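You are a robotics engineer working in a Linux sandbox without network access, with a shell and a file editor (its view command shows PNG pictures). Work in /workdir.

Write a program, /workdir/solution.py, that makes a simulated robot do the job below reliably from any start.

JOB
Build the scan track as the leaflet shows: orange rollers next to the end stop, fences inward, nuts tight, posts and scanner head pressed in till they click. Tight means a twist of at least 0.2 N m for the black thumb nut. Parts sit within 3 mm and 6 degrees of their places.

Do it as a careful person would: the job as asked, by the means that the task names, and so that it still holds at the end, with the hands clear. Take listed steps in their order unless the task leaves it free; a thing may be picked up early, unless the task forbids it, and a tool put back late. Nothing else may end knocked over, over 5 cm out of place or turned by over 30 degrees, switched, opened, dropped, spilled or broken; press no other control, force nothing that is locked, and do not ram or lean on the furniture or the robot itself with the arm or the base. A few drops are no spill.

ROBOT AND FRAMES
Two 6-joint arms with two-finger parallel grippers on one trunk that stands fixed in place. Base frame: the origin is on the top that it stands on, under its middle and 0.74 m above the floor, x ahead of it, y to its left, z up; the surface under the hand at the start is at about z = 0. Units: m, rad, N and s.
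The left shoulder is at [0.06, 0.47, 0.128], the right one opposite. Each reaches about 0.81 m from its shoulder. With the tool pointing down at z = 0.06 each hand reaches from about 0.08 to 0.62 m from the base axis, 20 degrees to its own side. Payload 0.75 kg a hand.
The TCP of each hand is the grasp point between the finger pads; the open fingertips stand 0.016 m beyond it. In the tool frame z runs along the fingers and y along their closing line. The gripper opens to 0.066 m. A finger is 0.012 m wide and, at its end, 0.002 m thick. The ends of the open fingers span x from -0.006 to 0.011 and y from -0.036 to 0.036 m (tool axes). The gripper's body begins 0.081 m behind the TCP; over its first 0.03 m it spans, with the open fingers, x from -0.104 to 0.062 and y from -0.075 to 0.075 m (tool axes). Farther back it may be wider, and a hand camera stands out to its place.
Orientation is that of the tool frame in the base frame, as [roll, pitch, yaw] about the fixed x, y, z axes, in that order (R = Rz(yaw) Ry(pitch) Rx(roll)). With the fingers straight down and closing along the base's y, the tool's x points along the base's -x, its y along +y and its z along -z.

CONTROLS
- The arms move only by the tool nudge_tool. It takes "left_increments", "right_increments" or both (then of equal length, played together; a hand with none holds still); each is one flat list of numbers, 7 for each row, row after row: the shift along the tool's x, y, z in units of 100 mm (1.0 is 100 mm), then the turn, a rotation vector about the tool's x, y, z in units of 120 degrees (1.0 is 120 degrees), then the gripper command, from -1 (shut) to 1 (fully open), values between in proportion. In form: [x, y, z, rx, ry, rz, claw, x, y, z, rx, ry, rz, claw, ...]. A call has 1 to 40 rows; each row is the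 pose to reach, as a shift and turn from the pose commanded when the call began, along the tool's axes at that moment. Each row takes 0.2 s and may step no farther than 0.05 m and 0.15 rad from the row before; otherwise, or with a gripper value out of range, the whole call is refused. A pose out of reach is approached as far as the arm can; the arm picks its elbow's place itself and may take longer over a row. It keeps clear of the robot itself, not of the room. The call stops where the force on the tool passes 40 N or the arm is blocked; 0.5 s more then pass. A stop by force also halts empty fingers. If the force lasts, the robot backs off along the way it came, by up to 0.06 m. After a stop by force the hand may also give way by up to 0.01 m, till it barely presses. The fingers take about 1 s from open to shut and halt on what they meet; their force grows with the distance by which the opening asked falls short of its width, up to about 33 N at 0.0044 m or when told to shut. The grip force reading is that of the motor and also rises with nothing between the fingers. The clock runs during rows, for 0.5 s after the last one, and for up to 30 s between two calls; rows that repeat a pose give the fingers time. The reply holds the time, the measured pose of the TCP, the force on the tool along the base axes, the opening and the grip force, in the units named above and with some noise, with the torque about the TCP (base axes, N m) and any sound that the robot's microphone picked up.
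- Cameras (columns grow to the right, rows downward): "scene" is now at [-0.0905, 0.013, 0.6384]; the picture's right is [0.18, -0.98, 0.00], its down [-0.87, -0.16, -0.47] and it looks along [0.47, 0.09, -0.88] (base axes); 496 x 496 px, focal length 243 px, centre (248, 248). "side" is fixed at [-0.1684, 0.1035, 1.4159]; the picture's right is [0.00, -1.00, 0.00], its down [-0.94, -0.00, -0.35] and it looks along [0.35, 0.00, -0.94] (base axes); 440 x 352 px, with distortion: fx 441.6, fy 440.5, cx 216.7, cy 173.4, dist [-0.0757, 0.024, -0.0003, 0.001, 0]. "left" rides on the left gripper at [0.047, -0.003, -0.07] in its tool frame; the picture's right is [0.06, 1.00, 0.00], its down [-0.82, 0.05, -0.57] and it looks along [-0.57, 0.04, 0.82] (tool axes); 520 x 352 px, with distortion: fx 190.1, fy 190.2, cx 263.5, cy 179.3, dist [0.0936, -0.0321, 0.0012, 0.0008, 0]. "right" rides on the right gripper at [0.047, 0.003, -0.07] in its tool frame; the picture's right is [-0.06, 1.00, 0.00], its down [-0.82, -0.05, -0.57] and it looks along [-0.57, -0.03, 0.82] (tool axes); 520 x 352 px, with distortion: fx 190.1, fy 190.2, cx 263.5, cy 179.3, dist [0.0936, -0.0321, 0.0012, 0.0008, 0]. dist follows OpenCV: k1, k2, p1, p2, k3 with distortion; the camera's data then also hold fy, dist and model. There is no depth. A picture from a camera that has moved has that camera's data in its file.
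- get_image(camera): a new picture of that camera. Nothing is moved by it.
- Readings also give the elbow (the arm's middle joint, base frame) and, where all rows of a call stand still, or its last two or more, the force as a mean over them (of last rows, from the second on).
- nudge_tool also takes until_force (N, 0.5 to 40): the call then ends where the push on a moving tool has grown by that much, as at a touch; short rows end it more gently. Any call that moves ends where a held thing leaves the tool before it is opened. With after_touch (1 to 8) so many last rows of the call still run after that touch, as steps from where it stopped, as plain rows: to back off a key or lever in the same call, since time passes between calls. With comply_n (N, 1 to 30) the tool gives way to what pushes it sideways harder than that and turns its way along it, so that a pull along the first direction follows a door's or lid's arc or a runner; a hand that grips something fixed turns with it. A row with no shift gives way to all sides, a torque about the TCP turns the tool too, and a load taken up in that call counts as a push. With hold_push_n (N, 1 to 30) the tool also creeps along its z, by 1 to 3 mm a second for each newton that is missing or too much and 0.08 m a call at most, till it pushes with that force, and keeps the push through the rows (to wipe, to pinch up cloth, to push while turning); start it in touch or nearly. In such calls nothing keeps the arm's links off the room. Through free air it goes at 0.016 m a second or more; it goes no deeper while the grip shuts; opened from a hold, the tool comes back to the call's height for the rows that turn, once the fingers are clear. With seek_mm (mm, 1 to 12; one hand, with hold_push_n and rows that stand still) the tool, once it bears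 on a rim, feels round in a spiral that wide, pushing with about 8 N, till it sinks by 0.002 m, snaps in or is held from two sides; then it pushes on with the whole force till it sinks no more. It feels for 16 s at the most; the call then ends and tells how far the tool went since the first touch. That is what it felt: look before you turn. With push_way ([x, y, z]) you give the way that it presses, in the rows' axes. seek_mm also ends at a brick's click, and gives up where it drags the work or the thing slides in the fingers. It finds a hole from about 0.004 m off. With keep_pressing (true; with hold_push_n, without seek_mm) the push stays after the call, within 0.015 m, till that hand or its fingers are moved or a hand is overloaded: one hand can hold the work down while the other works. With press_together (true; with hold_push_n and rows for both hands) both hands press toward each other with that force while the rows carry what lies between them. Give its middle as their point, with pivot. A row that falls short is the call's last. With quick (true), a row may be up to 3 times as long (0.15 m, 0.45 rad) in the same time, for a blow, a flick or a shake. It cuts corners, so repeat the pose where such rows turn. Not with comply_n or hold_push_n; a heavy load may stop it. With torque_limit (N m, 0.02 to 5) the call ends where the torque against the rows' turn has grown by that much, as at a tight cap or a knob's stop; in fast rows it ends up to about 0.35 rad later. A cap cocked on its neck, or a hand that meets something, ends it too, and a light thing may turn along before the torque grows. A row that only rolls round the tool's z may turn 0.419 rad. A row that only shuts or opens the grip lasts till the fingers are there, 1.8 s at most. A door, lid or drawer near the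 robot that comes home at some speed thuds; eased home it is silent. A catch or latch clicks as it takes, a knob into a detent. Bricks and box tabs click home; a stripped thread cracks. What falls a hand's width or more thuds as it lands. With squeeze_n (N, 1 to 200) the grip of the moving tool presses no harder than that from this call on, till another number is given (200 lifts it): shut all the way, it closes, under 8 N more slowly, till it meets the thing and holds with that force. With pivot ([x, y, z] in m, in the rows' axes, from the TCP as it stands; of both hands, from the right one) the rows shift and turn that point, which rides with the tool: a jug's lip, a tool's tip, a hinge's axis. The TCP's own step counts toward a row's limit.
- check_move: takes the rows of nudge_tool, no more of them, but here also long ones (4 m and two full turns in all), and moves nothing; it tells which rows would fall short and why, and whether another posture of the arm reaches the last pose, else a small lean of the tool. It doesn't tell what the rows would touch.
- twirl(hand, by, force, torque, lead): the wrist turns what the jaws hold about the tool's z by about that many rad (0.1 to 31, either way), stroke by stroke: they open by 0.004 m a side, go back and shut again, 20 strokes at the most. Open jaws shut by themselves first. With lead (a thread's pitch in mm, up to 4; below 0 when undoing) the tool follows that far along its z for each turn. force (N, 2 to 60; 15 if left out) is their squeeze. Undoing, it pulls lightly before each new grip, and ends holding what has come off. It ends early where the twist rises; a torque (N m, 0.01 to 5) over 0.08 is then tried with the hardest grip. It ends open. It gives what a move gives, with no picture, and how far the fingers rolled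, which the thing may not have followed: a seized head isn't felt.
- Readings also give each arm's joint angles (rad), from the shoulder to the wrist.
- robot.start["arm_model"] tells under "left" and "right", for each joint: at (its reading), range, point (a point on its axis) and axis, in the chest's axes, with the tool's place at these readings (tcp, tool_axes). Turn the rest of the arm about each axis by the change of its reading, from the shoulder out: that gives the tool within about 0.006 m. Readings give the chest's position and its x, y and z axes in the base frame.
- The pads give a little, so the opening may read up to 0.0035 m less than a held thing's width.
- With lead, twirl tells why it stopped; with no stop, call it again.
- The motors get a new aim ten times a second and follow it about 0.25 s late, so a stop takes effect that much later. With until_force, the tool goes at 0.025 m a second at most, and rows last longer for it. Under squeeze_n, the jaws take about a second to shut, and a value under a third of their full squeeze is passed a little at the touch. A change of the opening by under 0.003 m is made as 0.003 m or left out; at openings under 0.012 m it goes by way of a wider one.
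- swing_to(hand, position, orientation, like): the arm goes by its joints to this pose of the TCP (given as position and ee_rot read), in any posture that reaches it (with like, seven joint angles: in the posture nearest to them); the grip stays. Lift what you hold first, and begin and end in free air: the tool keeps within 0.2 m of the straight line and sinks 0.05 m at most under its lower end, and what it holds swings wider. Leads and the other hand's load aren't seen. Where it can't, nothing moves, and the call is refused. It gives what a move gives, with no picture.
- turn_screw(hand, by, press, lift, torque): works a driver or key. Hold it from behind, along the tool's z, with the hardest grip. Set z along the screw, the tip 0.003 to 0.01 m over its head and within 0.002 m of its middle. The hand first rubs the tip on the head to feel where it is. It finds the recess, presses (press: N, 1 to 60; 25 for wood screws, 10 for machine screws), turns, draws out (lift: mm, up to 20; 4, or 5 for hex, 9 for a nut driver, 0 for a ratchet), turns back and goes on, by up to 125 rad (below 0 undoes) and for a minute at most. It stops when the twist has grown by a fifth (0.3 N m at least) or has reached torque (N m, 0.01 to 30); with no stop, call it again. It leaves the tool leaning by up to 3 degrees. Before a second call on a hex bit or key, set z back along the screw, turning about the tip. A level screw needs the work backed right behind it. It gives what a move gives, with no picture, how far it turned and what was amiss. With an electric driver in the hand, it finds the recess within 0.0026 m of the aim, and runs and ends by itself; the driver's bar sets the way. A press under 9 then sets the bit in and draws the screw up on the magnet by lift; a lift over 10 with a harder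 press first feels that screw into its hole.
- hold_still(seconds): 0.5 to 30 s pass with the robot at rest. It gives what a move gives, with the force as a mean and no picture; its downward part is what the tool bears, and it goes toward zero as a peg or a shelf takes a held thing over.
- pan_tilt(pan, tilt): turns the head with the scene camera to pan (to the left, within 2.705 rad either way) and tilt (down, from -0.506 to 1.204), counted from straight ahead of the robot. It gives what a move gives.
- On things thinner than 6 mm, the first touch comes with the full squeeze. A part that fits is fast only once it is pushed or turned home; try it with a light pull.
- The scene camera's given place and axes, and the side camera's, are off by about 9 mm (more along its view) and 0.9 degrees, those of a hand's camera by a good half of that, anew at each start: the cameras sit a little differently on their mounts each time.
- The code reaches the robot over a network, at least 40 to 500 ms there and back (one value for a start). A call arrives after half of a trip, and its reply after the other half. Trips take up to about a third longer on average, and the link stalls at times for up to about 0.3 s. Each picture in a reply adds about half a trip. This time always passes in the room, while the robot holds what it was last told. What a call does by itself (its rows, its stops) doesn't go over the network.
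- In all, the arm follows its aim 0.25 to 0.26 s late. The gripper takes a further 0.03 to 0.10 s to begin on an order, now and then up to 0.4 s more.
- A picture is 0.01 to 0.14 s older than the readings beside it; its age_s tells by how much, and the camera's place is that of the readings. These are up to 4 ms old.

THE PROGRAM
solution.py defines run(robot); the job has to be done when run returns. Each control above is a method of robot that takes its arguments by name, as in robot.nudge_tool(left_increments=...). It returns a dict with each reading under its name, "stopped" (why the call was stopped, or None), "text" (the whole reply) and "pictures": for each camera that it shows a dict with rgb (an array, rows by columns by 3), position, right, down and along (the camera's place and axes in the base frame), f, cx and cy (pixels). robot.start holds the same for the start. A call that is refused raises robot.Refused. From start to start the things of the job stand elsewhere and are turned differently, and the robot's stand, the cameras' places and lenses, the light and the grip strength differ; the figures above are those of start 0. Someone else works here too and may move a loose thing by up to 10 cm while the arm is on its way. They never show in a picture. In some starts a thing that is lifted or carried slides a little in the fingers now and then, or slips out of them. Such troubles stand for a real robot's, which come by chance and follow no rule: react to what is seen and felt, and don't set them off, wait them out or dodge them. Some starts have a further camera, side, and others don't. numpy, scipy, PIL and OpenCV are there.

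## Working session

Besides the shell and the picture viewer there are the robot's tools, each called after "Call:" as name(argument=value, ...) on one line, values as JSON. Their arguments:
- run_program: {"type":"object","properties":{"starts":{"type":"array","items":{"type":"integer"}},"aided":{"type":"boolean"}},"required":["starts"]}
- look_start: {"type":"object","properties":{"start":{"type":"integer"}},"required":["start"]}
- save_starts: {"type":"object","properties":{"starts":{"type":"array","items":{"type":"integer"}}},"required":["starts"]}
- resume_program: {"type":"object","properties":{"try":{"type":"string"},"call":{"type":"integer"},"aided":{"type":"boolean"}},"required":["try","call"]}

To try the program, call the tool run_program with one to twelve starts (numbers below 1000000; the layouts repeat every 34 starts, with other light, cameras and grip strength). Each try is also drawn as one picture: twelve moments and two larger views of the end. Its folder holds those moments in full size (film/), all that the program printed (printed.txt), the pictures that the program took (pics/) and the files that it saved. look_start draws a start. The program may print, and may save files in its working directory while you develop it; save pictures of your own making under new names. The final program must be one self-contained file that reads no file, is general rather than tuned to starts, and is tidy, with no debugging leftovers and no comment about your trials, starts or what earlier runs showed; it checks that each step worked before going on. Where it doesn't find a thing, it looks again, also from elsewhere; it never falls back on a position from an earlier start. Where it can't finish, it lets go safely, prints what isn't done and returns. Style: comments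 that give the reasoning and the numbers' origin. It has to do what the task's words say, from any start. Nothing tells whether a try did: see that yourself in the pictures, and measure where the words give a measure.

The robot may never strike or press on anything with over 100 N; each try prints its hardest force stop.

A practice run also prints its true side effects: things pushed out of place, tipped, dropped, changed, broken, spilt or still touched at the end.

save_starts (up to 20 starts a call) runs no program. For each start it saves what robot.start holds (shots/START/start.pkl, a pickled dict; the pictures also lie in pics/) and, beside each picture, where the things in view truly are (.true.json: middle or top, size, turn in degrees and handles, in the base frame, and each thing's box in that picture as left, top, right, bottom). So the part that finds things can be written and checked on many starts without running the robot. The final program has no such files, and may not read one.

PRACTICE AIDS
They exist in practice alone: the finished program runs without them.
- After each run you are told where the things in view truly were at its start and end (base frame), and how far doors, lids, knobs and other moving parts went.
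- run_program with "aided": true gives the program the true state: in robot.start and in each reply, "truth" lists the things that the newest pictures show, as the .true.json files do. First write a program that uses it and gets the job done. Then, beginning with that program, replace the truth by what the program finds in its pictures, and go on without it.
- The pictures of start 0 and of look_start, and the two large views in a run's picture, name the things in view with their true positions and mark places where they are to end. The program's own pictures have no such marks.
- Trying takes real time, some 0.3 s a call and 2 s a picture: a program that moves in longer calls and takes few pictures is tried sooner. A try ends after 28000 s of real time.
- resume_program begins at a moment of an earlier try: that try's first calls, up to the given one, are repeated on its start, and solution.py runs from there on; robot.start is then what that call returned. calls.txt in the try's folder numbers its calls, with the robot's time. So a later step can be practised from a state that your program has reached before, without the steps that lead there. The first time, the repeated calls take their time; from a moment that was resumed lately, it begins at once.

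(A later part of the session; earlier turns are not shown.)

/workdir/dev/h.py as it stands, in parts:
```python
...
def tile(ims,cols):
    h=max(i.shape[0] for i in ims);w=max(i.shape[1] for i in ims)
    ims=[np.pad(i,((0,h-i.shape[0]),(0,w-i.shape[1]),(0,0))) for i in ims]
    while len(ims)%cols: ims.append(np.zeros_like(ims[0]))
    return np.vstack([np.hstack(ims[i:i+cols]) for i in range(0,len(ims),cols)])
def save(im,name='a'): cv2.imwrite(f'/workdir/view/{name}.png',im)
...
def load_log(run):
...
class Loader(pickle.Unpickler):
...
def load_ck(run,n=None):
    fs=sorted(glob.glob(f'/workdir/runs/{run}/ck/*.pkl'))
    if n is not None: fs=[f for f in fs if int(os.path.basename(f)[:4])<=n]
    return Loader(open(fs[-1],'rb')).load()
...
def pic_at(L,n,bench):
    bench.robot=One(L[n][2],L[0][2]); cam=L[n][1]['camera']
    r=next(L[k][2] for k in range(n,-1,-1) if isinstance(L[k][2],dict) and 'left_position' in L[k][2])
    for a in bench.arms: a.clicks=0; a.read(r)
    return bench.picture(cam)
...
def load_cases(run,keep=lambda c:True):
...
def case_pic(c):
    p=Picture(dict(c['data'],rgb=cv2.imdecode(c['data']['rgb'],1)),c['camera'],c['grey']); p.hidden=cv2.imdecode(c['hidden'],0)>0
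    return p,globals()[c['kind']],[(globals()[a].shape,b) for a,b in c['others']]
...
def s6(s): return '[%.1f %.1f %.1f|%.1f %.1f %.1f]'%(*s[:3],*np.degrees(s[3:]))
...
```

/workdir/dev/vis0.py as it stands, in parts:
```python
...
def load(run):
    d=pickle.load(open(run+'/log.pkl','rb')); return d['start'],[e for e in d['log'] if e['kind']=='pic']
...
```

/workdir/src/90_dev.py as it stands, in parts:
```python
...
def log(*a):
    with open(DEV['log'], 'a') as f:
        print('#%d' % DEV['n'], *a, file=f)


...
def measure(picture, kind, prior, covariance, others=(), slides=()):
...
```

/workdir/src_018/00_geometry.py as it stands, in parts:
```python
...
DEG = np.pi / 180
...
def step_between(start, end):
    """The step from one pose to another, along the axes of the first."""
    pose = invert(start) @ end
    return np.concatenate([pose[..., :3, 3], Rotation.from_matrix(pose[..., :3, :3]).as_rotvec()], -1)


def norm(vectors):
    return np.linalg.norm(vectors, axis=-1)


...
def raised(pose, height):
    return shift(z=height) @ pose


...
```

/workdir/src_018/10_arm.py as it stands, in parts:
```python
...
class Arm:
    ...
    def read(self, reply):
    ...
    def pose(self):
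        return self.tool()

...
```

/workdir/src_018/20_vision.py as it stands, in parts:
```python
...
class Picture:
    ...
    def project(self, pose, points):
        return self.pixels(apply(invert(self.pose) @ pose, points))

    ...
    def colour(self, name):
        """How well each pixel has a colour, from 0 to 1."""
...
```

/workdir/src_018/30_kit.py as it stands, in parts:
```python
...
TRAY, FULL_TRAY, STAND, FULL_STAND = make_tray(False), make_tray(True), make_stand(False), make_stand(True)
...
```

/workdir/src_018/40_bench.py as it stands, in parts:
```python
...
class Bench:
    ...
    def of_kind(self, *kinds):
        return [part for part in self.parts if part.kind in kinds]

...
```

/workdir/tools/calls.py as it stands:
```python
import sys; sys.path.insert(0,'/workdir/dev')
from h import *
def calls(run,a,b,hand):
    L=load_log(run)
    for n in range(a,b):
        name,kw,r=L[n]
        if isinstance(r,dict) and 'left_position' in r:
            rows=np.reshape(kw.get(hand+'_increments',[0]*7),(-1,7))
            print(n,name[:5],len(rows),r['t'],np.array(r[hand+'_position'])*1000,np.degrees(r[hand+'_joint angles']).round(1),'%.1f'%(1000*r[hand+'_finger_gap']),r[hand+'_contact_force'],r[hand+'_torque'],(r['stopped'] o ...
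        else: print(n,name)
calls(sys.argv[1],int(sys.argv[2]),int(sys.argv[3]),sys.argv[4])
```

View /workdir/view/a.png

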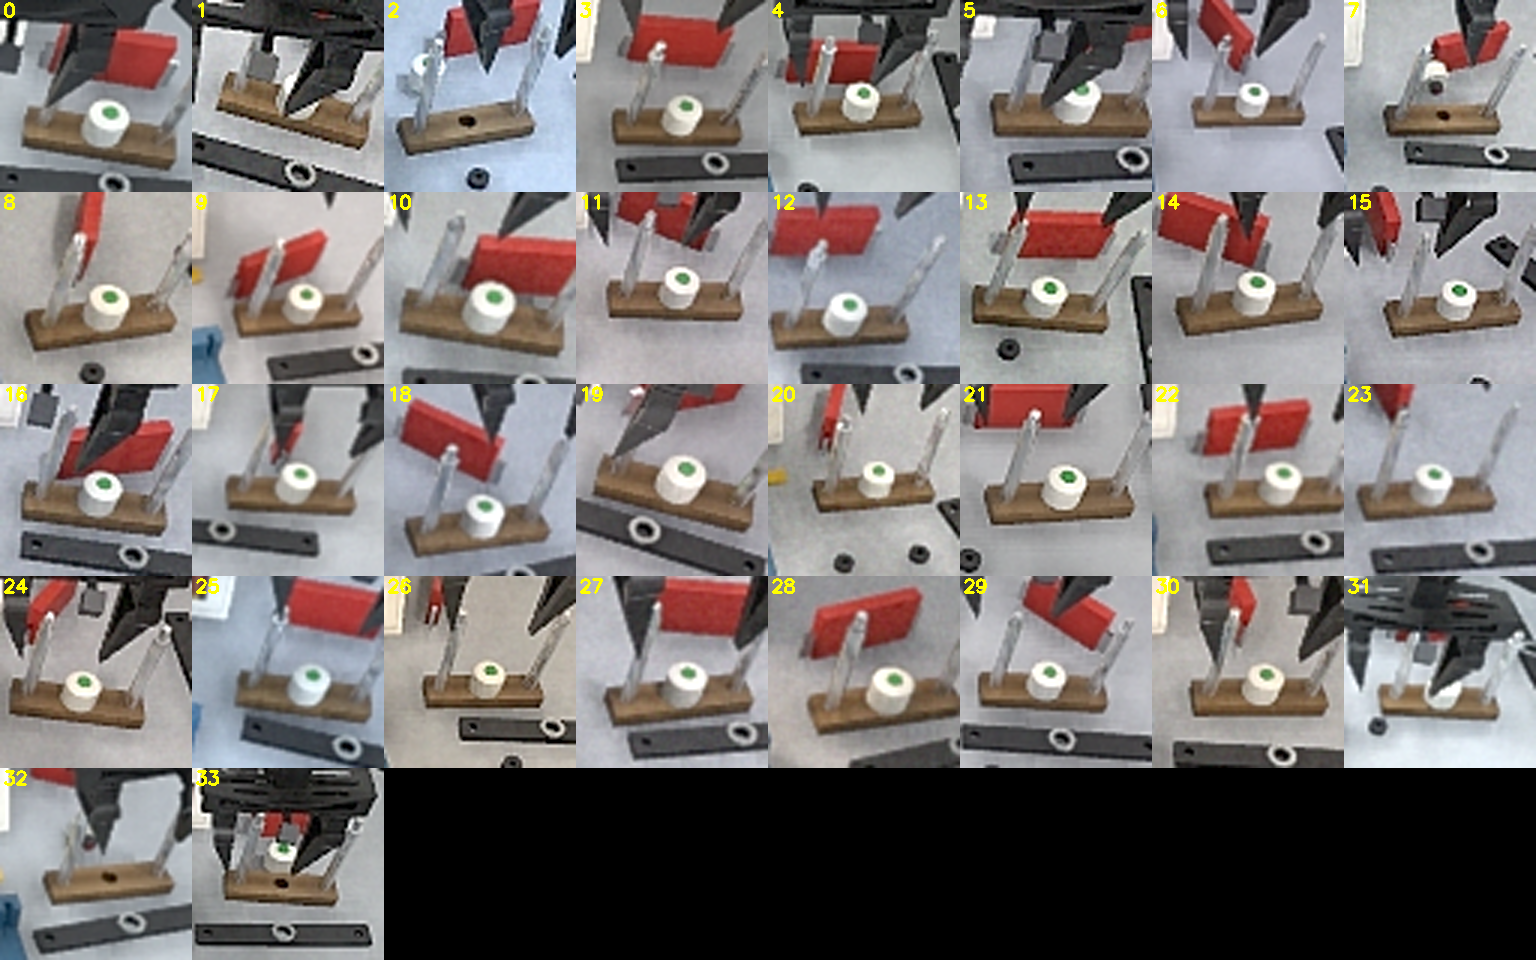

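```bash
cd /workdir
cat dev/e_self.py | head -40; cat dev/t_tight.py; python3 dev/t_tight.py 018 | cut -c1-200 | head -70; grep -h "heard" runs/018_*/dev.log | sed -e 's/^#[0-9]* //' | sed -e 's/.*heard/heard/' | cut -c1-60 | sort | uniq -c
```

```text
def experiment(robot):
    bench = Bench(robot)
    out = {}
    for arm in bench.arms:
        arm.fix_aim(); arm.sweep([arm.parking], 1.0)
    arm = bench.arms[0]
    for bearing in (-40, -85):
        way = np.array([np.cos(bearing * DEG), np.sin(bearing * DEG), 0])
        def tool(r, z, yaw, tilt=0):
            return shift(*(arm.foot[:3, 3] * [1, 1, 0] + r * way + z * UP)) @ turn(Z, bearing * DEG) @ turn(Y, tilt * DEG) @ turn(Z, yaw * DEG) @ DOWN
        arm.sweep([solve_joints(arm.foot, tool(280, 230, 0))], 1.0)
        start = link_poses(arm.foot, arm.aim)[-1]
        radii = np.arange(230, 69, -5)
        for z in (19, 45, 73, 130):
            for yaw in range(-150, 151, 30):
                yw = yaw + bearing * 0
                tools = np.array([tool(280, 230, yw / 2), tool(280, 230, yw), tool(260, z, yw)] + [tool(r, z, yw) for r in radii])
                steps = step_between(start, tools) / np.repeat([100, 120 * DEG], 3)
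                try:
                    r = robot._r.check_move(left_increments=np.c_[steps, np.ones(len(steps))].ravel().tolist())
                    out[bearing, z, yaw] = r['text']
                except robot.Refused as e:
                    out[bearing, z, yaw] = 'REFUSED ' + str(e)
    pickle.dump(out, open('self.pkl', 'wb'))
    print(list(out.items())[0], r.keys())
import glob,re,sys,pickle,numpy as np
def calls(run):
    f=open(run+'/log.pkl','rb'); L=[]
    while True:
        try: n,kw,r=pickle.load(f)
        except EOFError: return L
        L.append(r if isinstance(r,dict) and n!='get_image' else None)
for run in sorted(sum([glob.glob('/workdir/runs/%s_*'%a) for a in sys.argv[1:]],[])):
    L=calls(run); seq=None; hand=None
    lines=open(run+'/dev.log').read().splitlines()+['#0 end']
    for l in lines:
        m=re.match(r'#(\d+) +(\w+) (.*)',l)
        if not m: continue
        n=int(m[1])
        if m[2]=='PLAN' and 'nut' in l: hand='left' if ' left ' in l else 'right'
        if m[2]=='tighten': seq.append([float(x) for x in m[3].split()]); continue
        if m[2] in('STOPPED','TEXT'): continue
        if seq:
            s=np.array(seq)[:11]; lag=10*(0.05*np.arange(1,len(s)+1)-(s[:,0]-q0))
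            print(run[14:].replace('start',''),n0,hand[0],'F%.0f'%L[n0][hand+'_finger_force'],'g%.1f'%g0,rolled,'|',' '.join('%2.0f'%(100*x) for x in s[:,1]),'| lag',' '.join('%2.0f'%(100*x) for x in lag),'| gap %.1f'%s[-1,2] if abs(s[-1,2]-g0)>.5 else '')
        seq=None
        if m[2]=='stroke' and 'False' in l:
            seq=[]; n0=n; rolled=m[3].split()[0]; g0=1000*L[n][hand+'_finger_gap']; q0=L[n][hand+'_joint angles'][6]*(-1 if hand=='left' else 1)
018_12 420 l F30 g23.0 38.5 | 26 37 42 43 | lag 25 28 36 37 
018_12 531 l F30 g23.0 38.3 | 29 40 39 48 | lag 31 39 39 41 
018_12 657 r F30 g23.0 38.5 | 33 46 49 | lag 34 48 42 
018_14 438 l F33 g23.0 37.8 | 29 32 34 41 48 | lag 26 31 31 34 32 
018_14 534 l F33 g23.0 37.9 | 33 34 43 42 | lag 28 29 34 29 
018_14 618 r F33 g23.0 38.0 | 32 38 43 | lag 25 27 30 
018_14 698 r F33 g23.0 38.3 | 29 36 43 48 | lag 28 32 33 31 
018_24 388 l F33 g23.0 38.4 | 28 40 39 41 | lag 30 35 31 38 
018_24 493 l F33 g23.0 38.6 | 31 32 37 42 45 | lag 26 30 28 31 30 
018_24 609 l F33 g23.0 39.2 | 35 37 47 | lag 36 42 45 
018_24 697 l F33 g23.0 38.4 | 30 34 38 47 | lag 35 40 35 41 
018_27 488 l F29 g23.1 38.2 | 28 29 42 40 | lag 24 32 32 36 
018_27 594 l F29 g23.1 38.6 | 30 34 37 40 42 | lag 30 26 31 34 39 
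018_27 698 r F29 g23.1 38.4 | 27 32 39 46 | lag 29 31 30 38 
018_27 780 r F29 g23.1 41.1 | 26 40 43 | lag 29 41 47 
018_30 413 l F33 g22.9 38.4 | 30 35 38 39 46 | lag 34 29 31 36 36 
018_30 521 l F32 g22.9 38.5 | 39 41 50 | lag 39 39 38 
018_30 609 r F33 g22.9 38.5 | 30 37 46 | lag 32 32 31 
018_30 698 r F34 g22.9 38.4 | 36 39 47 | lag 25 25 28 
018_32 460 l F29 g23.1 38.4 | 31 41 37 47 | lag 26 25 26 30 
018_32 565 l F29 g23.1 38.4 | 29 35 33 30 34  9 -6 -1  8  9 22 | lag 29 35 37 36 39 26 25 22 29 30 34 | gap 18.4
018_32 589 l F29 g23.8 38.4 | 36 37 13  6  9 14 21 13 28 35 29 | lag 27 32 18 16 17 17 23 21 22 26 27 | gap 20.7
018_32 610 l F29 g23.5 38.5 | 33 28 23  8 13 11 16 23 28 29 | lag 25 28 30 19 20 25 27 26 27 28 | gap 20.7
018_32 629 l F29 g23.8 38.5 | 41 38 34 27 11 18 19 21 26 28 25 | lag 29 33 24 19 18 18 19 24 22 23 23 | gap 21.1
018_32 723 r F29 g23.1 38.7 | 29 40 39 43 | lag 29 35 34 33 
018_32 807 r F29 g23.1 38.5 | 28 43 42 | lag 26 31 34 
018_33 421 l F33 g23.0 37.9 | 33 39 39 47 | lag 40 38 42 44 
018_33 529 l F33 g23.0 38.4 | 36 37 45 | lag 40 40 38 
018_33 639 r F33 g23.2 39.4 | 29 33 37 43 45 | lag 20 21 25 28 23 
018_33 733 l F32 g23.0 38.6 | 34 40 42 | lag 38 43 39 
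018_35 1260 l F33 g23.0 38.9 | 40 54 | lag 33 40 
018_35 1340 l F33 g23.0 38.6 | 29 30 34 40 43 | lag 33 34 33 29 37 
018_35 1422 l F33 g23.0 38.7 | 35 43 48 | lag 28 28 32 
018_35 1502 l F33 g23.0 38.0 | 35 36 41 46 | lag 35 44 37 44 
018_4 426 l F34 g22.9 38.1 | 33 34 34 37 44 | lag 23 26 30 35 32 
018_4 536 l F33 g22.9 38.1 | 30 35 42 44 | lag 37 34 41 38 
018_4 622 r F33 g22.9 37.9 | 34 41 47 | lag 36 30 36 
018_4 707 r F33 g22.9 38.4 | 30 37 42 40 | lag 19 29 28 26 
018_65 389 l F29 g23.2 38.4 | 29 36 30 32 27 -3  7 11 -6 -6 | lag 35 36 34 37 39 17 24 30 27 26 | gap 13.6
018_65 429 l F28 g23.2 38.5 | 36 52 | lag 37 43 
018_65 556 l F29 g23.2 38.4 | 28 36 40 41 | lag 34 33 31 45 
018_65 647 r F29 g23.2 38.7 | 34 42 48 | lag 30 33 29 
018_65 756 r F29 g23.2 38.4 | 29 36 40 42 | lag 21 30 28 28 
018_7 449 l F24 g23.2 38.0 | 31 39 39 40 44 | lag 33 40 35 41 40 
018_7 558 l F25 g23.2 38.2 | 31 35 39 40 43 | lag 33 34 37 34 41 
018_7 644 r F25 g23.2 37.9 | 30 37 41 41 | lag 24 24 27 28 
018_7 733 r F25 g23.2 38.3 | 30 33 36 47 | lag 31 28 31 35 
018_87 411 l F32 g23.0 38.0 | 27 34 39 41 42 | lag 29 21 28 34 35 
018_87 495 l F32 g24.6 37.8 | 25 20  8 20 15 28 31 34 37 53 | lag 23 24 23 22 14 21 25 26 26 29 | gap 23.0
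018_87 583 l F33 g24.6 37.8 | 25  9 14 15 20 26 35 37 44 | lag 29 26 21 30 23 33 35 36 40 | gap 23.0
018_87 692 l F30 g24.8 38.0 | 29 26 20 23 10 11 21 27 33 37 40 | lag 31 27 26 27 19 19 21 32 28 29 33 | gap 23.0
     30 heard: snap
      1 heard: thud
```

```bash
cd /workdir && cat > dev/t_heard.py <<'E'
import pickle,glob,collections
C=collections.Counter()
for p in sorted(glob.glob('/workdir/runs/018_*/log.pkl')):
    f=open(p,'rb'); n=-1
    while True:
        try: name,kw,r=pickle.load(f); n+=1
        except EOFError: break
        if isinstance(r,dict) and 'heard' in r.get('text',''):
            h=[l for l in r['text'].splitlines() if 'heard' in l]
            print(p.split('/')[-2],n,name,h)
        if name=='get_image' and n<12 and 'start12' in p: print(r.keys(), r.get('text'))
E
python3 dev/t_heard.py | cut -c1-150; cat runs/019_start0/dev.log | cut -c1-200 | tail -15
```

```text
dict_keys(['stopped', 'text', 'taken', 'pictures']) taken
dict_keys(['stopped', 'text', 'taken', 'pictures']) taken
dict_keys(['stopped', 'text', 'taken', 'pictures']) taken
018_start14 748 nudge_tool ['heard: snap']
018_start14 792 nudge_tool ['heard: snap']
018_start14 884 nudge_tool ['heard: snap']
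018_start24 753 nudge_tool ['heard: snap']
018_start24 799 nudge_tool ['heard: snap']
018_start24 814 nudge_tool ['heard: thud']
018_start24 972 nudge_tool ['heard: snap']
018_start27 829 nudge_tool ['heard: snap']
018_start27 961 nudge_tool ['heard: snap']
018_start30 748 nudge_tool ['heard: snap']
018_start30 797 nudge_tool ['heard: snap']
018_start30 946 nudge_tool ['heard: snap']
018_start32 859 nudge_tool ['heard: snap']
018_start32 906 nudge_tool ['heard: snap']
018_start33 784 nudge_tool ['heard: snap']
018_start33 839 nudge_tool ['heard: snap']
018_start33 939 nudge_tool ['heard: snap']
018_start35 1549 nudge_tool ['heard: snap']
018_start35 1597 nudge_tool ['heard: snap']
018_start35 1666 nudge_tool ['heard: snap']
018_start4 764 nudge_tool ['heard: snap']
018_start4 816 nudge_tool ['heard: snap']
018_start4 922 nudge_tool ['heard: snap']
018_start65 805 nudge_tool ['heard: snap']
018_start65 856 nudge_tool ['heard: snap']
018_start65 951 nudge_tool ['heard: snap']
018_start7 786 nudge_tool ['heard: snap']
018_start7 841 nudge_tool ['heard: snap']
018_start87 748 nudge_tool ['heard: snap']
018_start87 797 nudge_tool ['heard: snap']
018_start87 909 nudge_tool ['heard: snap']
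#6 END real 29 s
```

```bash
cd /workdir && grep -n "TROUBLE" runs/01[5678]_*/dev.log | grep -v "not found\|out of reach" | sed -e 's/runs.//' -e 's/.dev.log:[0-9]*:/ /' | cut -c1-130; for r in 018_start24 018_start27; do n=$(grep "left the fingers" runs/$r/dev.log | head -1 | sed -e 's/^#\([0-9]*\).*/\1/'); echo $r $n; python3 tools/calls.py $r $((n-8)) $n $(grep PLAN runs/$r/dev.log | awk -F'[# ]' -v n=$n '$2<n' | tail -1 | grep -o 'left\|right') | cut -c1-170; done
```

```text
015_start0 #894 TROUBLE the scanner head does not go into its seat
015_start2 #371 TROUBLE the nut could not be lowered: stopped in row 2 (left hand): the force on the tool passed its limit at 40 N
015_start2 #704 TROUBLE a post is not where it was
015_start2 #756 TROUBLE no hand can reach the post as needed
015_start2 #756 TROUBLE no hand can reach the post as needed
015_start2 #756 TROUBLE no hand can reach the post as needed
015_start2 #756 TROUBLE no hand can reach the post as needed
015_start2 #756 TROUBLE no hand can reach the post as needed
015_start2 #756 TROUBLE no hand can reach the post as needed
015_start5 #233 TROUBLE the end stop is not seen in the fingers
015_start8 #222 TROUBLE a end stop is not where it was
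015_start8 #519 TROUBLE the right arm cannot reach on in a straight line
015_start8 #675 TROUBLE a post is not where it was
015_start8 #695 TROUBLE the post is not seen in the fingers
015_start8 #735 TROUBLE a post is not where it was
015_start8 #743 TROUBLE a post is not where it was
015_start8 #751 TROUBLE a post is not where it was
015_start8 #759 TROUBLE a post is not where it was
017_start1 #1348 TROUBLE a post is not where it was
017_start1 #1354 TROUBLE a post is not where it was
017_start1 #1364 TROUBLE a post is not where it was
017_start1 #1379 TROUBLE the post does not stay put
017_start1 #1443 TROUBLE the fingers missed the post
017_start1 #1449 TROUBLE a post is not where it was
017_start1 #1457 TROUBLE a post is not where it was
017_start1 #1461 TROUBLE a post is not where it was
017_start1 #1477 TROUBLE the fingers missed the post
017_start1 #1496 TROUBLE the fingers missed the post
017_start1 #1502 TROUBLE a post is not where it was
017_start10 #525 TROUBLE the nut has left the fingers
017_start3 #306 TROUBLE a nut is not where it was
017_start3 #447 TROUBLE the frame is not where it was
017_start31 #592 TROUBLE the right arm cannot reach on in a straight line
017_start31 #794 TROUBLE the frame is not where it was
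017_start31 #797 TROUBLE setting down the stand is not where it was
017_start31 #800 TROUBLE setting down the stand is not where it was
017_start31 #803 TROUBLE setting down the stand is not where it was
017_start31 #817 TROUBLE a post is not where it was
017_start31 #821 TROUBLE a post is not where it was
017_start31 #827 TROUBLE a post is not where it was
017_start31 #833 TROUBLE a post is not where it was
017_start31 #837 TROUBLE a post is not where it was
017_start31 #841 TROUBLE a post is not where it was
017_start50 #58 TROUBLE the frame is not where it was
017_start50 #629 TROUBLE the fingers missed a nut on its stud
017_start50 #804 TROUBLE the frame is not where it was
017_start50 #930 TROUBLE the frame is not where it was
017_start53 #419 TROUBLE the rail does not go into its place
017_start53 #429 TROUBLE a rail is not where it was
017_start53 #433 TROUBLE a rail is not where it was
017_start53 #437 TROUBLE a rail is not where it was
017_start53 #441 TROUBLE a rail is not where it was
017_start53 #445 TROUBLE a rail is not where it was
017_start53 #449 TROUBLE a rail is not where it was
018_start12 #557 TROUBLE the right hand met something: stopped in row 2 (right hand): the force on the tool passed its limit at 40
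018_start14 #863 TROUBLE the scanner head did not click
018_start24 #814 TROUBLE the right arm was stopped on its way: stopped in row 31 (right hand): the held thing left the tool; the c
018_start27 #616 TROUBLE the right arm was stopped on its way: stopped in row 4 (right hand): the held thing left the tool; the co
018_start27 #858 TROUBLE the post is not seen in the fingers
018_start27 #877 TROUBLE setting down the post is not seen in the fingers
018_start27 #1000 TROUBLE the scanner head could not be lifted: stopped in row 3 (right hand): the force on the tool passed its li
018_start27 #1003 TROUBLE setting down the right arm was stopped on its way: stopped in row 14 (right hand): the held thing left t
018_start30 #865 TROUBLE the scanner head could not be lifted: stopped in row 4 (right hand): the force on the tool passed its lim
018_start30 #868 TROUBLE setting down the right arm was stopped on its way: stopped in row 3 (right hand): the force on the tool p
018_start30 #928 TROUBLE the scanner head did not click
018_start32 #940 TROUBLE a scanner head is not where it was
018_start33 #615 TROUBLE the hand does not come to rest around a nut
018_start33 #895 TROUBLE a scanner head is not where it was
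018_start35 #72 TROUBLE a steel roller is not where it was
018_start35 #76 TROUBLE a steel roller is not where it was
018_start4 #718 TROUBLE a post is not where it was
018_start4 #771 TROUBLE a post is not where it was
018_start4 #904 TROUBLE the scanner head did not click
018_start65 #407 TROUBLE the hand does not come to rest around a nut
018_start65 #470 TROUBLE the fingers missed the nut
018_start65 #950 TROUBLE the scanner head did not click
018_start65 #971 TROUBLE the scanner head did not click
018_start65 #991 TROUBLE the scanner head did not click
018_start65 #1009 TROUBLE the scanner head did not click
018_start65 #1033 TROUBLE the scanner head did not click
018_start65 #1053 TROUBLE the scanner head did not click
018_start65 #1071 TROUBLE the scanner head did not click
018_start7 #346 TROUBLE a nut is not where it was
018_start7 #884 TROUBLE a scanner head is not where it was
018_start87 #843 TROUBLE the left arm was stopped on its way: stopped in row 2 (left hand): the force on the tool passed its limit
018_start87 #846 TROUBLE setting down the left arm was stopped on its way: stopped in row 3 (left hand): the force on the tool pas
018_start87 #852 TROUBLE setting down the left hand met something: stopped in row 3 (left hand): the force on the tool passed its 
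018_start24
018_start27Traceback (most recent call last):
  File "/workdir/tools/calls.py", line 11, in <module>
    calls(sys.argv[1],int(sys.argv[2]),int(sys.argv[3]),sys.argv[4])
                                           ~~~~~~~~^^^
IndexError: list index out of range
Traceback (most recent call last):
  File "/workdir/tools/calls.py", line 11, in <module>
    calls(sys.argv[1],int(sys.argv[2]),int(sys.argv[3]),sys.argv[4])
                                           ~~~~~~~~^^^
IndexError: list index out of range
```

```bash
cd /workdir && cat > dev/t_lead.py <<'E'
from h import *
import re
L=[]
for d in sorted(glob.glob('/workdir/runs/018_*')):
    r=os.path.basename(d)
    for f in sorted(glob.glob(d+'/ck/*.pkl')):
        j=Loader(open(f,'rb')).load()
        L+=[a.lead/DEG for a in j.bench.arms]
    t=open(d+'/dev.log').read()
    out=[]
    for blk in t.split('CHECKPOINT nut')[1:]:
        v=[float(x) for x in re.findall(r'stroke \S+ True (\S+)',blk)]
        out.append('%.2f+-%.2f(%d)'%(np.mean(v),np.std(v),len(v)) if v else '-')
    print(r,*out)
L=np.array(L)
for p in (0,1,5,50,95,99,100): print(p,np.percentile(L,p,axis=0).ravel())
E
python3 dev/t_lead.py
```

```text
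018_start12 0.07+-0.02(6) 0.09+-0.02(6) 0.09+-0.02(6) -
018_start14 0.09+-0.05(6) 0.07+-0.01(5) 0.07+-0.02(6) 0.07+-0.01(6)
018_start24 0.07+-0.01(6) 0.06+-0.02(6) 0.08+-0.02(6) 0.07+-0.01(6)
018_start27 0.05+-0.02(6) 0.07+-0.02(6) 0.07+-0.03(6) 0.07+-0.02(6)
018_start30 0.06+-0.02(6) 0.07+-0.02(6) 0.08+-0.02(6) 0.06+-0.03(6)
018_start32 0.07+-0.02(6) 0.07+-0.02(6) 0.08+-0.03(6) 0.06+-0.03(6)
018_start33 0.07+-0.05(6) 0.08+-0.02(6) 0.08+-0.02(6) 0.07+-0.03(6)
018_start35 0.08+-0.04(140) 0.07+-0.02(6) 0.08+-0.03(6) 0.10+-0.02(6)
018_start4 0.05+-0.01(6) 0.09+-0.03(6) 0.10+-0.06(6) 0.09+-0.02(6)
018_start65 0.09+-0.01(6) 0.07+-0.01(6) 0.10+-0.01(6) 0.08+-0.02(6)
018_start7 0.09+-0.02(6) 0.08+-0.01(6) 0.08+-0.04(6) 0.08+-0.02(6)
018_start87 0.07+-0.04(6) 0.07+-0.02(6) 0.08+-0.03(6) 0.06+-0.02(6)
0 [-0.67 -3.48 -3.47 -0.67 -1.03 -0.69 -0.17 -2.03 -1.64 -0.31 -0.89 -0.22]
1 [-0.57 -2.76 -1.78 -0.57 -0.71 -0.59  0.   -1.26 -0.94 -0.2  -0.36 -0.06]
5 [-0.48 -2.37 -1.46 -0.34 -0.5  -0.48  0.15 -0.86 -0.62 -0.08 -0.18  0.06]
50 [-0.3  -1.36 -1.1  -0.17 -0.2  -0.3   0.3  -0.23 -0.1   0.15  0.19  0.3 ]
95 [-0.13 -0.85 -0.53  0.07  0.15 -0.01  0.47  0.03  0.32  0.32  0.4   0.53]
99 [-0.04 -0.63 -0.12  0.32  0.26  0.12  0.77  0.28  0.86  0.77  0.68  0.65]
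100 [ 0.23 -0.15  0.46  0.32  0.77  0.46  2.04  0.74  1.85  0.77  1.21  0.74]
```

```bash
cd /workdir && cat > dev/t_head.py <<'E'
from h import *
ims=[]
for run,ns,ck in (('018_start7',(884,886,893,895,900),882),('018_start32',(940,942,949,951,956),938),('018_start27',(1010,1012,1014,1017,1019),990),('018_start33',(895,897),890)):
    L=load_log(run); j=load_ck(run,ck); b=j.bench; st=b.of_kind(STAND)[0]
    for n in ns:
        if L[n][0]!='get_image': print(run,n,L[n][0]); continue
        p=pic_at(L,n,b)
        c=st.pose[:3,3]+[45,0,15] if '27' not in run else st.pose[:3,3]
        u,v=p.project(np.eye(4),c[None])[0].astype(int); d=norm(c-p.pose[:3,3]); r=int(min(100,(55 if '27' not in run else 110)*p.focus[0]/d))
        logs=np.log((cv2.GaussianBlur(p.rgb.astype(np.float32),(0,0),1)+4)/p.grey); yel=(logs[...,0]+logs[...,1])/2-logs[...,2]
        maps=[p.rgb[...,::-1],np.dstack([p.colour('black'),p.colour('green'),p.colour('white')])*255,np.repeat(np.clip(128+yel*600,0,255)[...,None],3,2)]
        col=[cv2.resize(np.pad(m.astype(np.uint8),((200,200),(200,200),(0,0)))[v+200-r:v+200+r,u+200-r:u+200+r],(170,170),interpolation=cv2.INTER_CUBIC) for m in maps]
        im=np.vstack(col); cv2.putText(im,'%s %d'%(run[9:],n),(3,16),0,.5,(0,255,255),1); ims.append(im)
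save(tile(ims,9))
E
python3 dev/t_head.py
```

```text
(no output)
```

View /workdir/view/a.png

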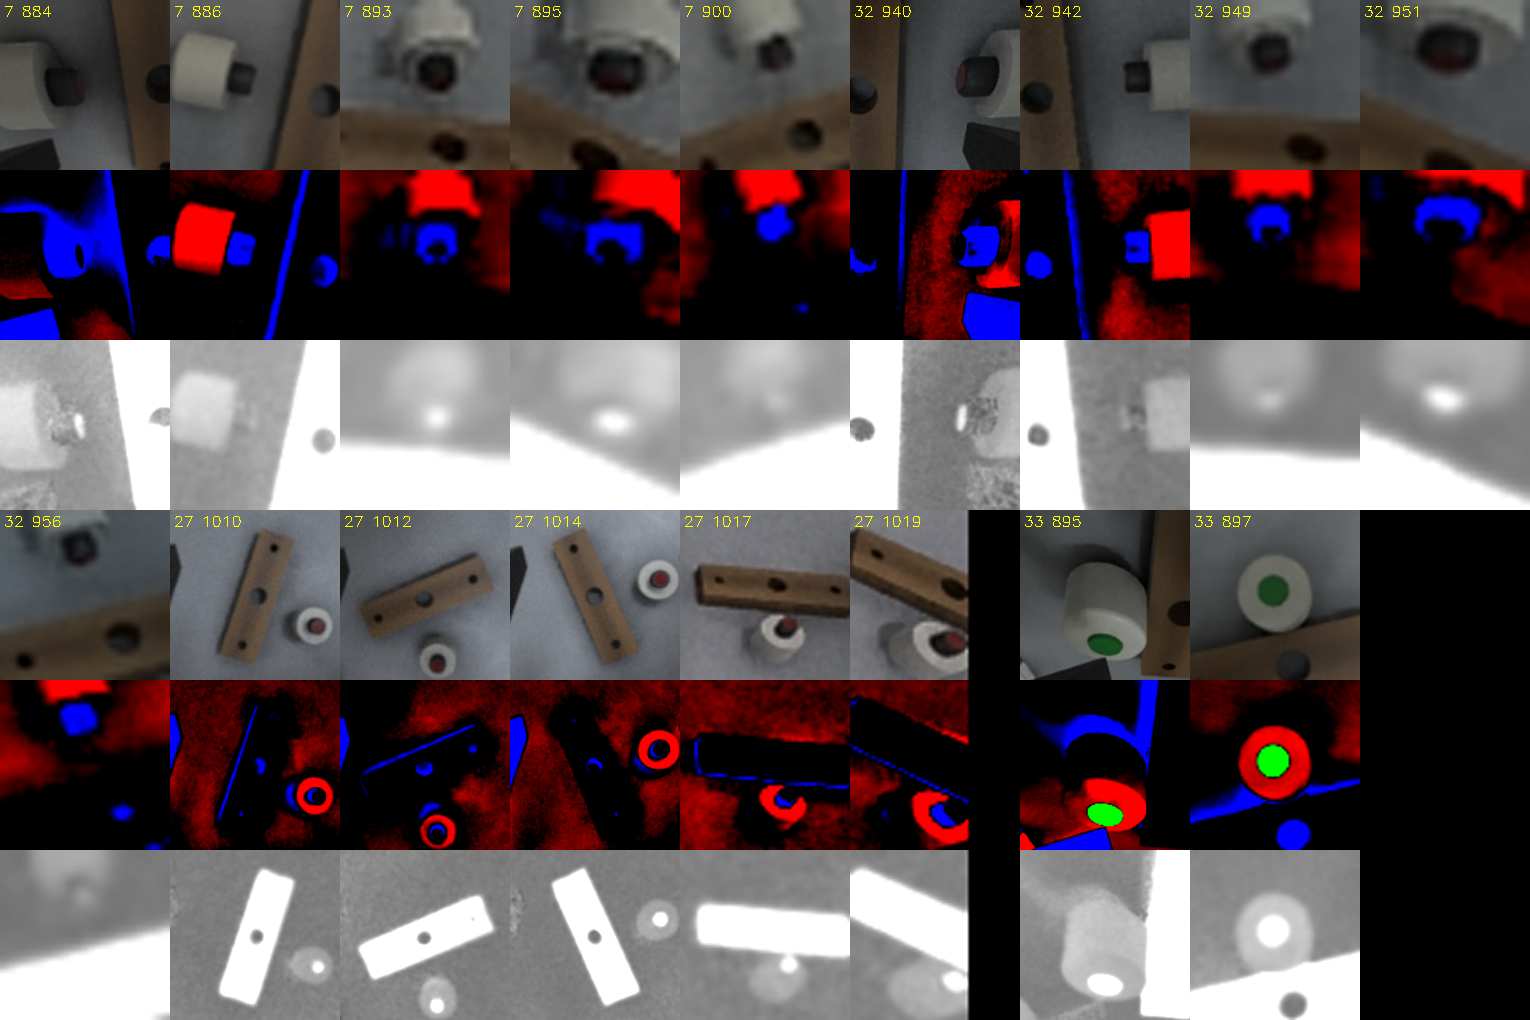

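```bash
cd /workdir && cat > dev/t_gap.py <<'E'
import glob,re,collections,numpy as np
G=collections.defaultdict(list); M=collections.defaultdict(list)
for p in sorted(glob.glob('/workdir/runs/%s_*/dev.log'%__import__('sys').argv[1])):
    for l in open(p):
        m=re.match(r'#\d+ PLAN (.*) (left|right)',l)
        if m: k=m[1]
        m=re.match(r'#\d+ +closed (\S+)',l)
        if m: G[k].append(float(m[1]))
        m=re.match(r'#\d+ +pick 0 \[(.*?)\]',l)
        if m: M[k].append(np.linalg.norm([float(x) for x in m[1].split()]))
for k,v in G.items(): print(k,len(v),np.round(np.percentile(v,[0,5,50,95,100]),1),'miss',np.round(np.percentile(M[k],[50,90,98,100]),1))
E
python3 dev/t_gap.py 018; cat dev/t_held.py; cat dev/t_plan.py
```

```text
steel roller 60 [24.8 26.2 26.7 27.  27. ] miss [1.  1.8 2.2 4.2]
orange roller 25 [26.6 26.6 26.8 27.  27. ] miss [0.9 1.1 1.3 1.4]
end stop 14 [19.2 19.2 19.5 20.5 20.5] miss [1.5 4.7 6.6 7. ]
rail 29 [5.3 5.3 5.5 5.6 5.6] miss [1.6 2.6 3.5 4.1]
nut 71 [ 0.  22.9 24.3 25.  25.1] miss [ 0.9  1.6  3.  19.5]
post 23 [14.4 14.4 14.7 15.  15. ] miss [1.  2.6 3.8 6.3]
beam 15 [31.1 31.1 31.4 31.6 31.7] miss [0.9 1.8 2.4 2.6]
scanner head 11 [40.3 40.5 43.7 45.8 45.8] miss [2.9 4.2 4.6 4.7]
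import sys,re,glob
# first in-hand fit after each lift: how far did the part move from the prior; and number of lowerings
for f in sorted(glob.glob('/workdir/runs/01[5-9]_*/dev.log')+glob.glob('/workdir/runs/02*/dev.log')):
    if len(sys.argv)>1 and not any(a in f for a in sys.argv[1:]): continue
    L=open(f).read().splitlines(); out=[]
    i=0
    while i<len(L):
        if '  lifted' in L[i]:
            j=i+1; fits=[]; overs=0; n0=None
            while j<len(L) and not re.search('PLAN|CHECKPOINT|TROUBLE',L[j]):
                m=re.match(r'#(\d+)   fit (.*?) \(.*moved (\[.*?\]) sd.*score (\S+)',L[j])
                if m and m[2] not in('frame','stand') and not overs and not (m[2]=='beam' and 'head' in ''.join(L[j:j+3])):
                    fits.append((m[1],m[2],m[3],m[4]))
                overs+='  over' in L[j]; j+=1
            if fits:
                b=max(fits,key=lambda x:float(x[3])); v=[float(x) for x in re.findall(r'-?[\d.]+',b[2])]
                if overs>1 or max(map(abs,v[:3]))>3 or max(map(abs,v[3:]))>3.5: out.append('   #%s %s %s %s tries %d %s'%(*b,overs,L[j][:60] if j<len(L) and 'TROUBLE' in L[j] else ''))
            i=j
        else: i+=1
    print(f.split('/')[-2]); print('\n'.join(out))
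from h import *
def tilt(T): return np.degrees(np.arccos(-T[2,2]))
for s in map(int,sys.argv[1:]):
    b=true_bench(s); out=[]; t0=time.time()
    for kind,base,poses in STEPS:
        F=b.of_kind(base)[0]; seats=[Part(kind,F.pose@p,F) for p in poses]
        if kind.name[:3] not in os.environ.get('K',kind.name):
            for p,S in zip(b.of_kind(kind),seats): p.put(S.pose,F)
            continue
        loose=[p for p in b.of_kind(kind)]; o=[]
        for seat in sorted(seats,key=lambda S:-apart(S.pose,loose[0].pose)):
            ms=[(plan(b,p,seat),p) for p in loose]; ms=[m for m in ms if m[0]]
            if not ms: o.append('FAIL'); loose.pop().put(seat.pose,F); continue
            m,p=min(ms,key=lambda m:m[0].cost); txt=''
            for _ in range(4):
                a=m.arm; txt+='%s%.0f'%(a.hand[0].upper(),m.cost)+('(%.0f,%.0f)'%(tilt(p.pose@m.pick),tilt(m.goal.pose@m.drop)) if m.cost>8 else '')+('~' if m.opening>kind.width+kind.spare or kind is RAIL and abs(m.pick[2,1])>.05 else '')
                try:
                    st='a'; a.joints=a.parking.copy(); a.gap=a.opening=66; j=a.solve(p.pose@m.pick@shift(z=-STAND_OFF))[0]; b.route(a,j)
                    st='b'; a.joints=a.solve(raised(p.pose@m.pick,lift_from(kind,p.carrier)))[0]; a.gap=a.opening=kind.width; p.origin=Part(kind,p.pose,p.carrier); p.carrier=a; p.local=invert(m.grasp)
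                    j=a.solve(raised(m.goal.pose@m.drop,lift_from(kind,m.goal.carrier)))[0]; b.route(a,j); a.joints=j
                    if os.environ.get('D') and not plan_set_down(b,p,a,[]): txt+='NODOWN'
                except Trouble: txt+='NOWAY'+st
                p.put(m.goal.pose,m.goal.carrier)
                if m.goal is seat:
                    if kind is NUT or kind.pressed:
                        f=plan_fastening(b,p); txt+='!%s%.0f/%.0f'%(f.arm.hand[0].upper(),f.cost,tilt(p.pose@f.pick)) if f else '!FAIL'
                    break
                txt+='>' if m.goal.carrier else '>t>'; m=plan(b,p,seat)
                if not m: txt+='FAIL'; break
            o.append(txt); loose.remove(p)
        out.append(kind.name[:3]+' '+' '.join(o))
    print(s,' | '.join(out),'%.0fs'%(time.time()-t0),flush=True)
```

```bash
cd /workdir && cat > dev/t_held2.py <<'E'
from h import *
# in-hand search: old wide search against several starts along gravity
for run in sys.argv[1:]:
    C=load_cases(run,lambda c:c['by']=='see_held' and c['kind']!='FRAME' and len(c['slide']))
    for c in C:
        p,kind,others=case_pic(c); t=time.time()
        F=[measure(p,kind,raised(c['prior'],-d),c['covariance'],others) for d in (0,12,24)]
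        print(run,c['n'],c['kind'],'old',s6(step_between(c['prior'],c['pose'])),c['support'],'|',*['%s %.2f/%.2f'%(s6(step_between(c['prior'],f.pose)),f.score,f.support.mean()) for f in sorted(F,key=lambda f:-f.support.mean())[:1]],'%.1fs'%(time.time()-t))
E
python3 dev/t_held2.py 018_start27 018_start4 018_start65| cut -c1-190
```

```text
018_start27 56 STEEL old [0.8 -0.0 2.8|0.0 -0.3 -0.0] [0.37 0.53 0.56] | [0.8 -0.0 2.8|0.0 -0.3 -0.0] 0.37/0.49 1.1s
018_start27 84 STEEL old [0.5 -0.0 -0.9|-0.0 2.4 0.1] [0.39 0.62 0.64] | [0.5 -0.0 -0.9|-0.0 2.4 0.1] 0.39/0.55 1.0s
018_start27 183 ORANGE old [1.1 -0.0 1.7|-0.0 -0.3 0.1] [0.33 0.6  0.54] | [1.1 -0.0 1.7|-0.0 -0.3 0.1] 0.33/0.49 1.1s
018_start27 283 RAIL old [-0.8 0.7 2.2|1.5 0.2 -0.5] [0.39 0.58 0.49] | [-0.8 0.7 2.2|1.5 0.2 -0.5] 0.39/0.49 1.1s
018_start27 292 RAIL old [-0.1 -0.1 0.3|-0.1 -0.1 0.0] [0.36 0.61 0.47] | [-0.1 -0.1 0.3|-0.1 -0.1 0.0] 0.36/0.48 1.1s
018_start27 308 RAIL old [0.8 0.1 0.3|0.6 0.1 -0.2] [0.33 0.55 0.58] | [0.8 0.1 0.3|0.6 0.1 -0.2] 0.33/0.49 1.1s
018_start27 328 RAIL old [0.0 0.5 2.2|0.5 0.1 -0.2] [0.31 0.61 0.59] | [0.0 0.5 2.2|0.5 0.1 -0.2] 0.31/0.50 1.2s
018_start27 338 RAIL old [0.1 0.3 -2.5|0.1 3.6 0.3] [0.3  0.61 0.55] | [-1.0 0.2 -2.4|-0.0 3.5 0.3] 0.29/0.50 1.2s
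018_start27 346 RAIL old [-0.3 -0.2 -0.6|0.0 0.9 -0.3] [0.32 0.61 0.61] | [-0.3 -0.2 -0.6|0.0 0.8 -0.3] 0.32/0.52 1.1s
018_start27 353 RAIL old [0.3 -0.0 -0.2|0.0 0.9 -0.1] [0.36 0.6  0.52] | [0.3 0.0 -0.3|0.1 0.9 -0.1] 0.38/0.50 1.2s
018_start27 361 RAIL old [-0.1 -0.1 -0.9|-0.3 1.0 0.0] [0.35 0.6  0.58] | [-0.1 -0.1 -1.0|-0.3 0.9 0.0] 0.36/0.51 1.1s
018_start27 370 RAIL old [-0.1 -0.1 -0.5|-0.0 0.9 -0.1] [0.34 0.57 0.57] | [-0.1 -0.1 -0.5|-0.0 0.9 -0.1] 0.34/0.49 1.2s
018_start27 379 RAIL old [0.6 0.1 -0.0|0.5 0.3 -0.0] [0.36 0.61 0.49] | [0.6 0.1 -0.0|0.5 0.3 -0.0] 0.36/0.49 1.0s
018_start27 844 POST old [-18.6 -2.7 -10.0|-1.6 7.9 0.0] [0.32 0.3  0.17] | [-15.1 -2.4 -25.0|-1.6 7.8 0.0] 0.37/0.34 0.9s
018_start27 851 POST old [-19.9 -2.9 -9.2|-1.7 11.0 0.0] [0.21 0.31 0.18] | [-21.4 -3.8 -22.0|-2.5 10.8 -0.0] 0.20/0.25 0.9s
018_start27 858 POST old [-13.4 -1.8 -11.2|0.7 9.6 0.0] [0.22 0.14 0.24] | [9.0 -3.5 -32.6|-1.8 2.2 0.0] 0.16/0.22 0.8s
018_start27 861 POST old [-11.4 -10.1 -5.1|-6.0 2.5 0.0] [0.35 0.12 0.28] | [15.4 -1.2 -23.1|-0.6 -9.0 0.0] 0.19/0.29 0.9s
018_start27 868 POST old [-2.9 -1.6 -4.1|1.1 -4.0 -0.0] [0.36 0.14 0.21] | [18.9 0.6 -19.8|0.4 -12.8 0.0] 0.17/0.35 0.8s
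018_start27 877 POST old [-0.2 0.6 -17.6|0.3 -8.5 -0.0] [0.3  0.09 0.49] | [-0.4 -0.9 -18.2|-0.3 -8.1 -0.0] 0.09/0.33 0.8s
018_start27 880 POST old [30.3 1.7 -13.9|0.9 -20.4 -0.0] [0.5  0.44 0.39] | [30.8 1.7 -15.0|0.9 -20.2 -0.0] 0.43/0.48 0.9s
018_start27 890 POST old [38.2 0.7 -8.2|0.4 -17.0 0.2] [0.34 0.34 0.3 ] | [35.5 0.8 -15.6|0.6 -14.6 0.3] 0.35/0.34 0.7s
018_start27 906 POST old [0.2 -3.3 -6.7|-2.4 3.1 0.0] [0.41 0.55 0.33] | [0.2 -3.3 -8.0|-2.4 3.3 0.0] 0.45/0.45 0.9s
018_start27 915 POST old [1.8 -2.7 1.1|-1.4 -0.8 -0.1] [0.52 0.53 0.41] | [1.8 -2.7 1.1|-1.4 -0.8 -0.1] 0.52/0.48 0.8s
018_start27 923 POST old [2.2 0.1 0.4|0.2 -1.6 -0.1] [0.48 0.52 0.35] | [2.2 0.1 0.4|0.2 -1.6 -0.1] 0.48/0.45 0.8s
018_start27 931 POST old [0.7 0.8 -0.2|0.7 -0.2 -0.0] [0.49 0.5  0.35] | [0.7 0.8 -0.2|0.7 -0.2 -0.0] 0.49/0.45 0.9s
018_start27 942 POST old [4.8 1.8 4.5|1.8 4.6 0.1] [0.41 0.3  0.28] | [4.8 1.8 4.5|1.8 4.6 0.1] 0.30/0.33 0.8s
018_start27 986 BEAM old [0.1 0.1 -0.1|0.0 -0.4 -0.1] [0.4  0.49 0.49] | [0.1 0.1 -0.1|0.0 -0.4 -0.1] 0.40/0.46 1.2s
018_start4 181 ORANGE old [0.7 0.5 -0.1|0.1 -0.4 -0.0] [0.38 0.57 0.54] | [0.7 0.5 -0.1|0.1 -0.4 -0.0] 0.38/0.50 1.0s
018_start4 207 ORANGE old [0.0 0.3 -1.2|0.1 2.0 -0.4] [0.28 0.57 0.58] | [0.0 0.3 -1.2|0.1 2.0 -0.4] 0.28/0.48 1.0s
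018_start4 217 ORANGE old [-0.1 -0.1 -0.2|0.1 0.8 -0.1] [0.33 0.57 0.6 ] | [-0.1 -0.1 -0.2|0.1 0.8 -0.1] 0.33/0.50 1.0s
018_start4 784 POST old [-1.3 0.6 0.4|0.5 -0.3 0.0] [0.45 0.51 0.38] | [-1.3 0.6 0.4|0.5 -0.3 0.0] 0.45/0.45 0.9s
018_start65 179 ORANGE old [0.0 0.4 -2.9|0.3 7.9 -0.3] [0.31 0.39 0.33] | [0.0 0.4 -2.9|0.3 7.9 -0.3] 0.31/0.34 1.0s
018_start65 188 ORANGE old [0.1 -0.1 -0.0|0.3 0.1 -0.0] [0.32 0.4  0.52] | [0.1 -0.1 -0.0|0.3 0.1 -0.0] 0.32/0.41 1.0s
018_start65 238 STOP old [-0.5 -8.3 -3.4|-12.4 0.2 0.6] [0.69 0.62 0.62] | [-0.5 -8.3 -3.4|-12.4 0.2 0.6] 0.62/0.64 1.1s
018_start65 270 RAIL old [0.9 0.3 2.8|0.6 -0.6 -0.3] [0.35 0.46 0.56] | [1.0 0.2 2.7|0.5 -0.6 -0.3] 0.37/0.46 1.2s
018_start65 280 RAIL old [-0.5 0.2 0.2|0.2 0.4 -0.0] [0.31 0.51 0.51] | [-0.5 0.2 0.2|0.2 0.4 -0.0] 0.31/0.44 1.1s
018_start65 300 RAIL old [0.2 0.2 0.8|0.2 0.5 -0.5] [0.34 0.62 0.42] | [0.2 0.2 0.8|0.2 0.5 -0.5] 0.35/0.46 1.2s
018_start65 311 RAIL old [0.0 0.2 1.2|0.5 -0.6 -0.0] [0.31 0.61 0.22] | [0.1 0.5 3.0|1.1 -1.6 0.1] 0.35/0.41 1.1s
018_start65 327 NUT old [-1.4 0.2 2.5|-1.0 -0.4 -0.0] [0.39 0.29 0.37] | [-1.4 0.2 2.5|-1.0 -0.4 -0.0] 0.29/0.35 0.8s
018_start65 488 NUT old [0.7 0.3 3.2|-0.3 0.8 -0.0] [0.44 0.4  0.41] | [0.9 0.3 3.0|-0.4 0.6 0.0] 0.40/0.42 0.8s
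018_start65 895 BEAM old [1.6 0.5 0.8|0.4 -0.5 -0.2] [0.38 0.62 0.42] | [1.7 0.5 0.8|0.4 -0.5 -0.2] 0.37/0.48 1.2s
018_start65 922 HEAD old [-2.1 0.3 -0.8|0.1 -1.7 0.0] [0.51 0.55 0.35] | [-2.1 0.3 -0.8|0.0 -1.7 0.0] 0.51/0.47 0.9s
018_start65 932 HEAD old [-0.0 0.0 0.4|0.1 -1.0 -0.0] [0.55 0.46 0.39] | [-0.0 0.0 0.4|0.1 -1.0 -0.0] 0.46/0.47 0.9s
```

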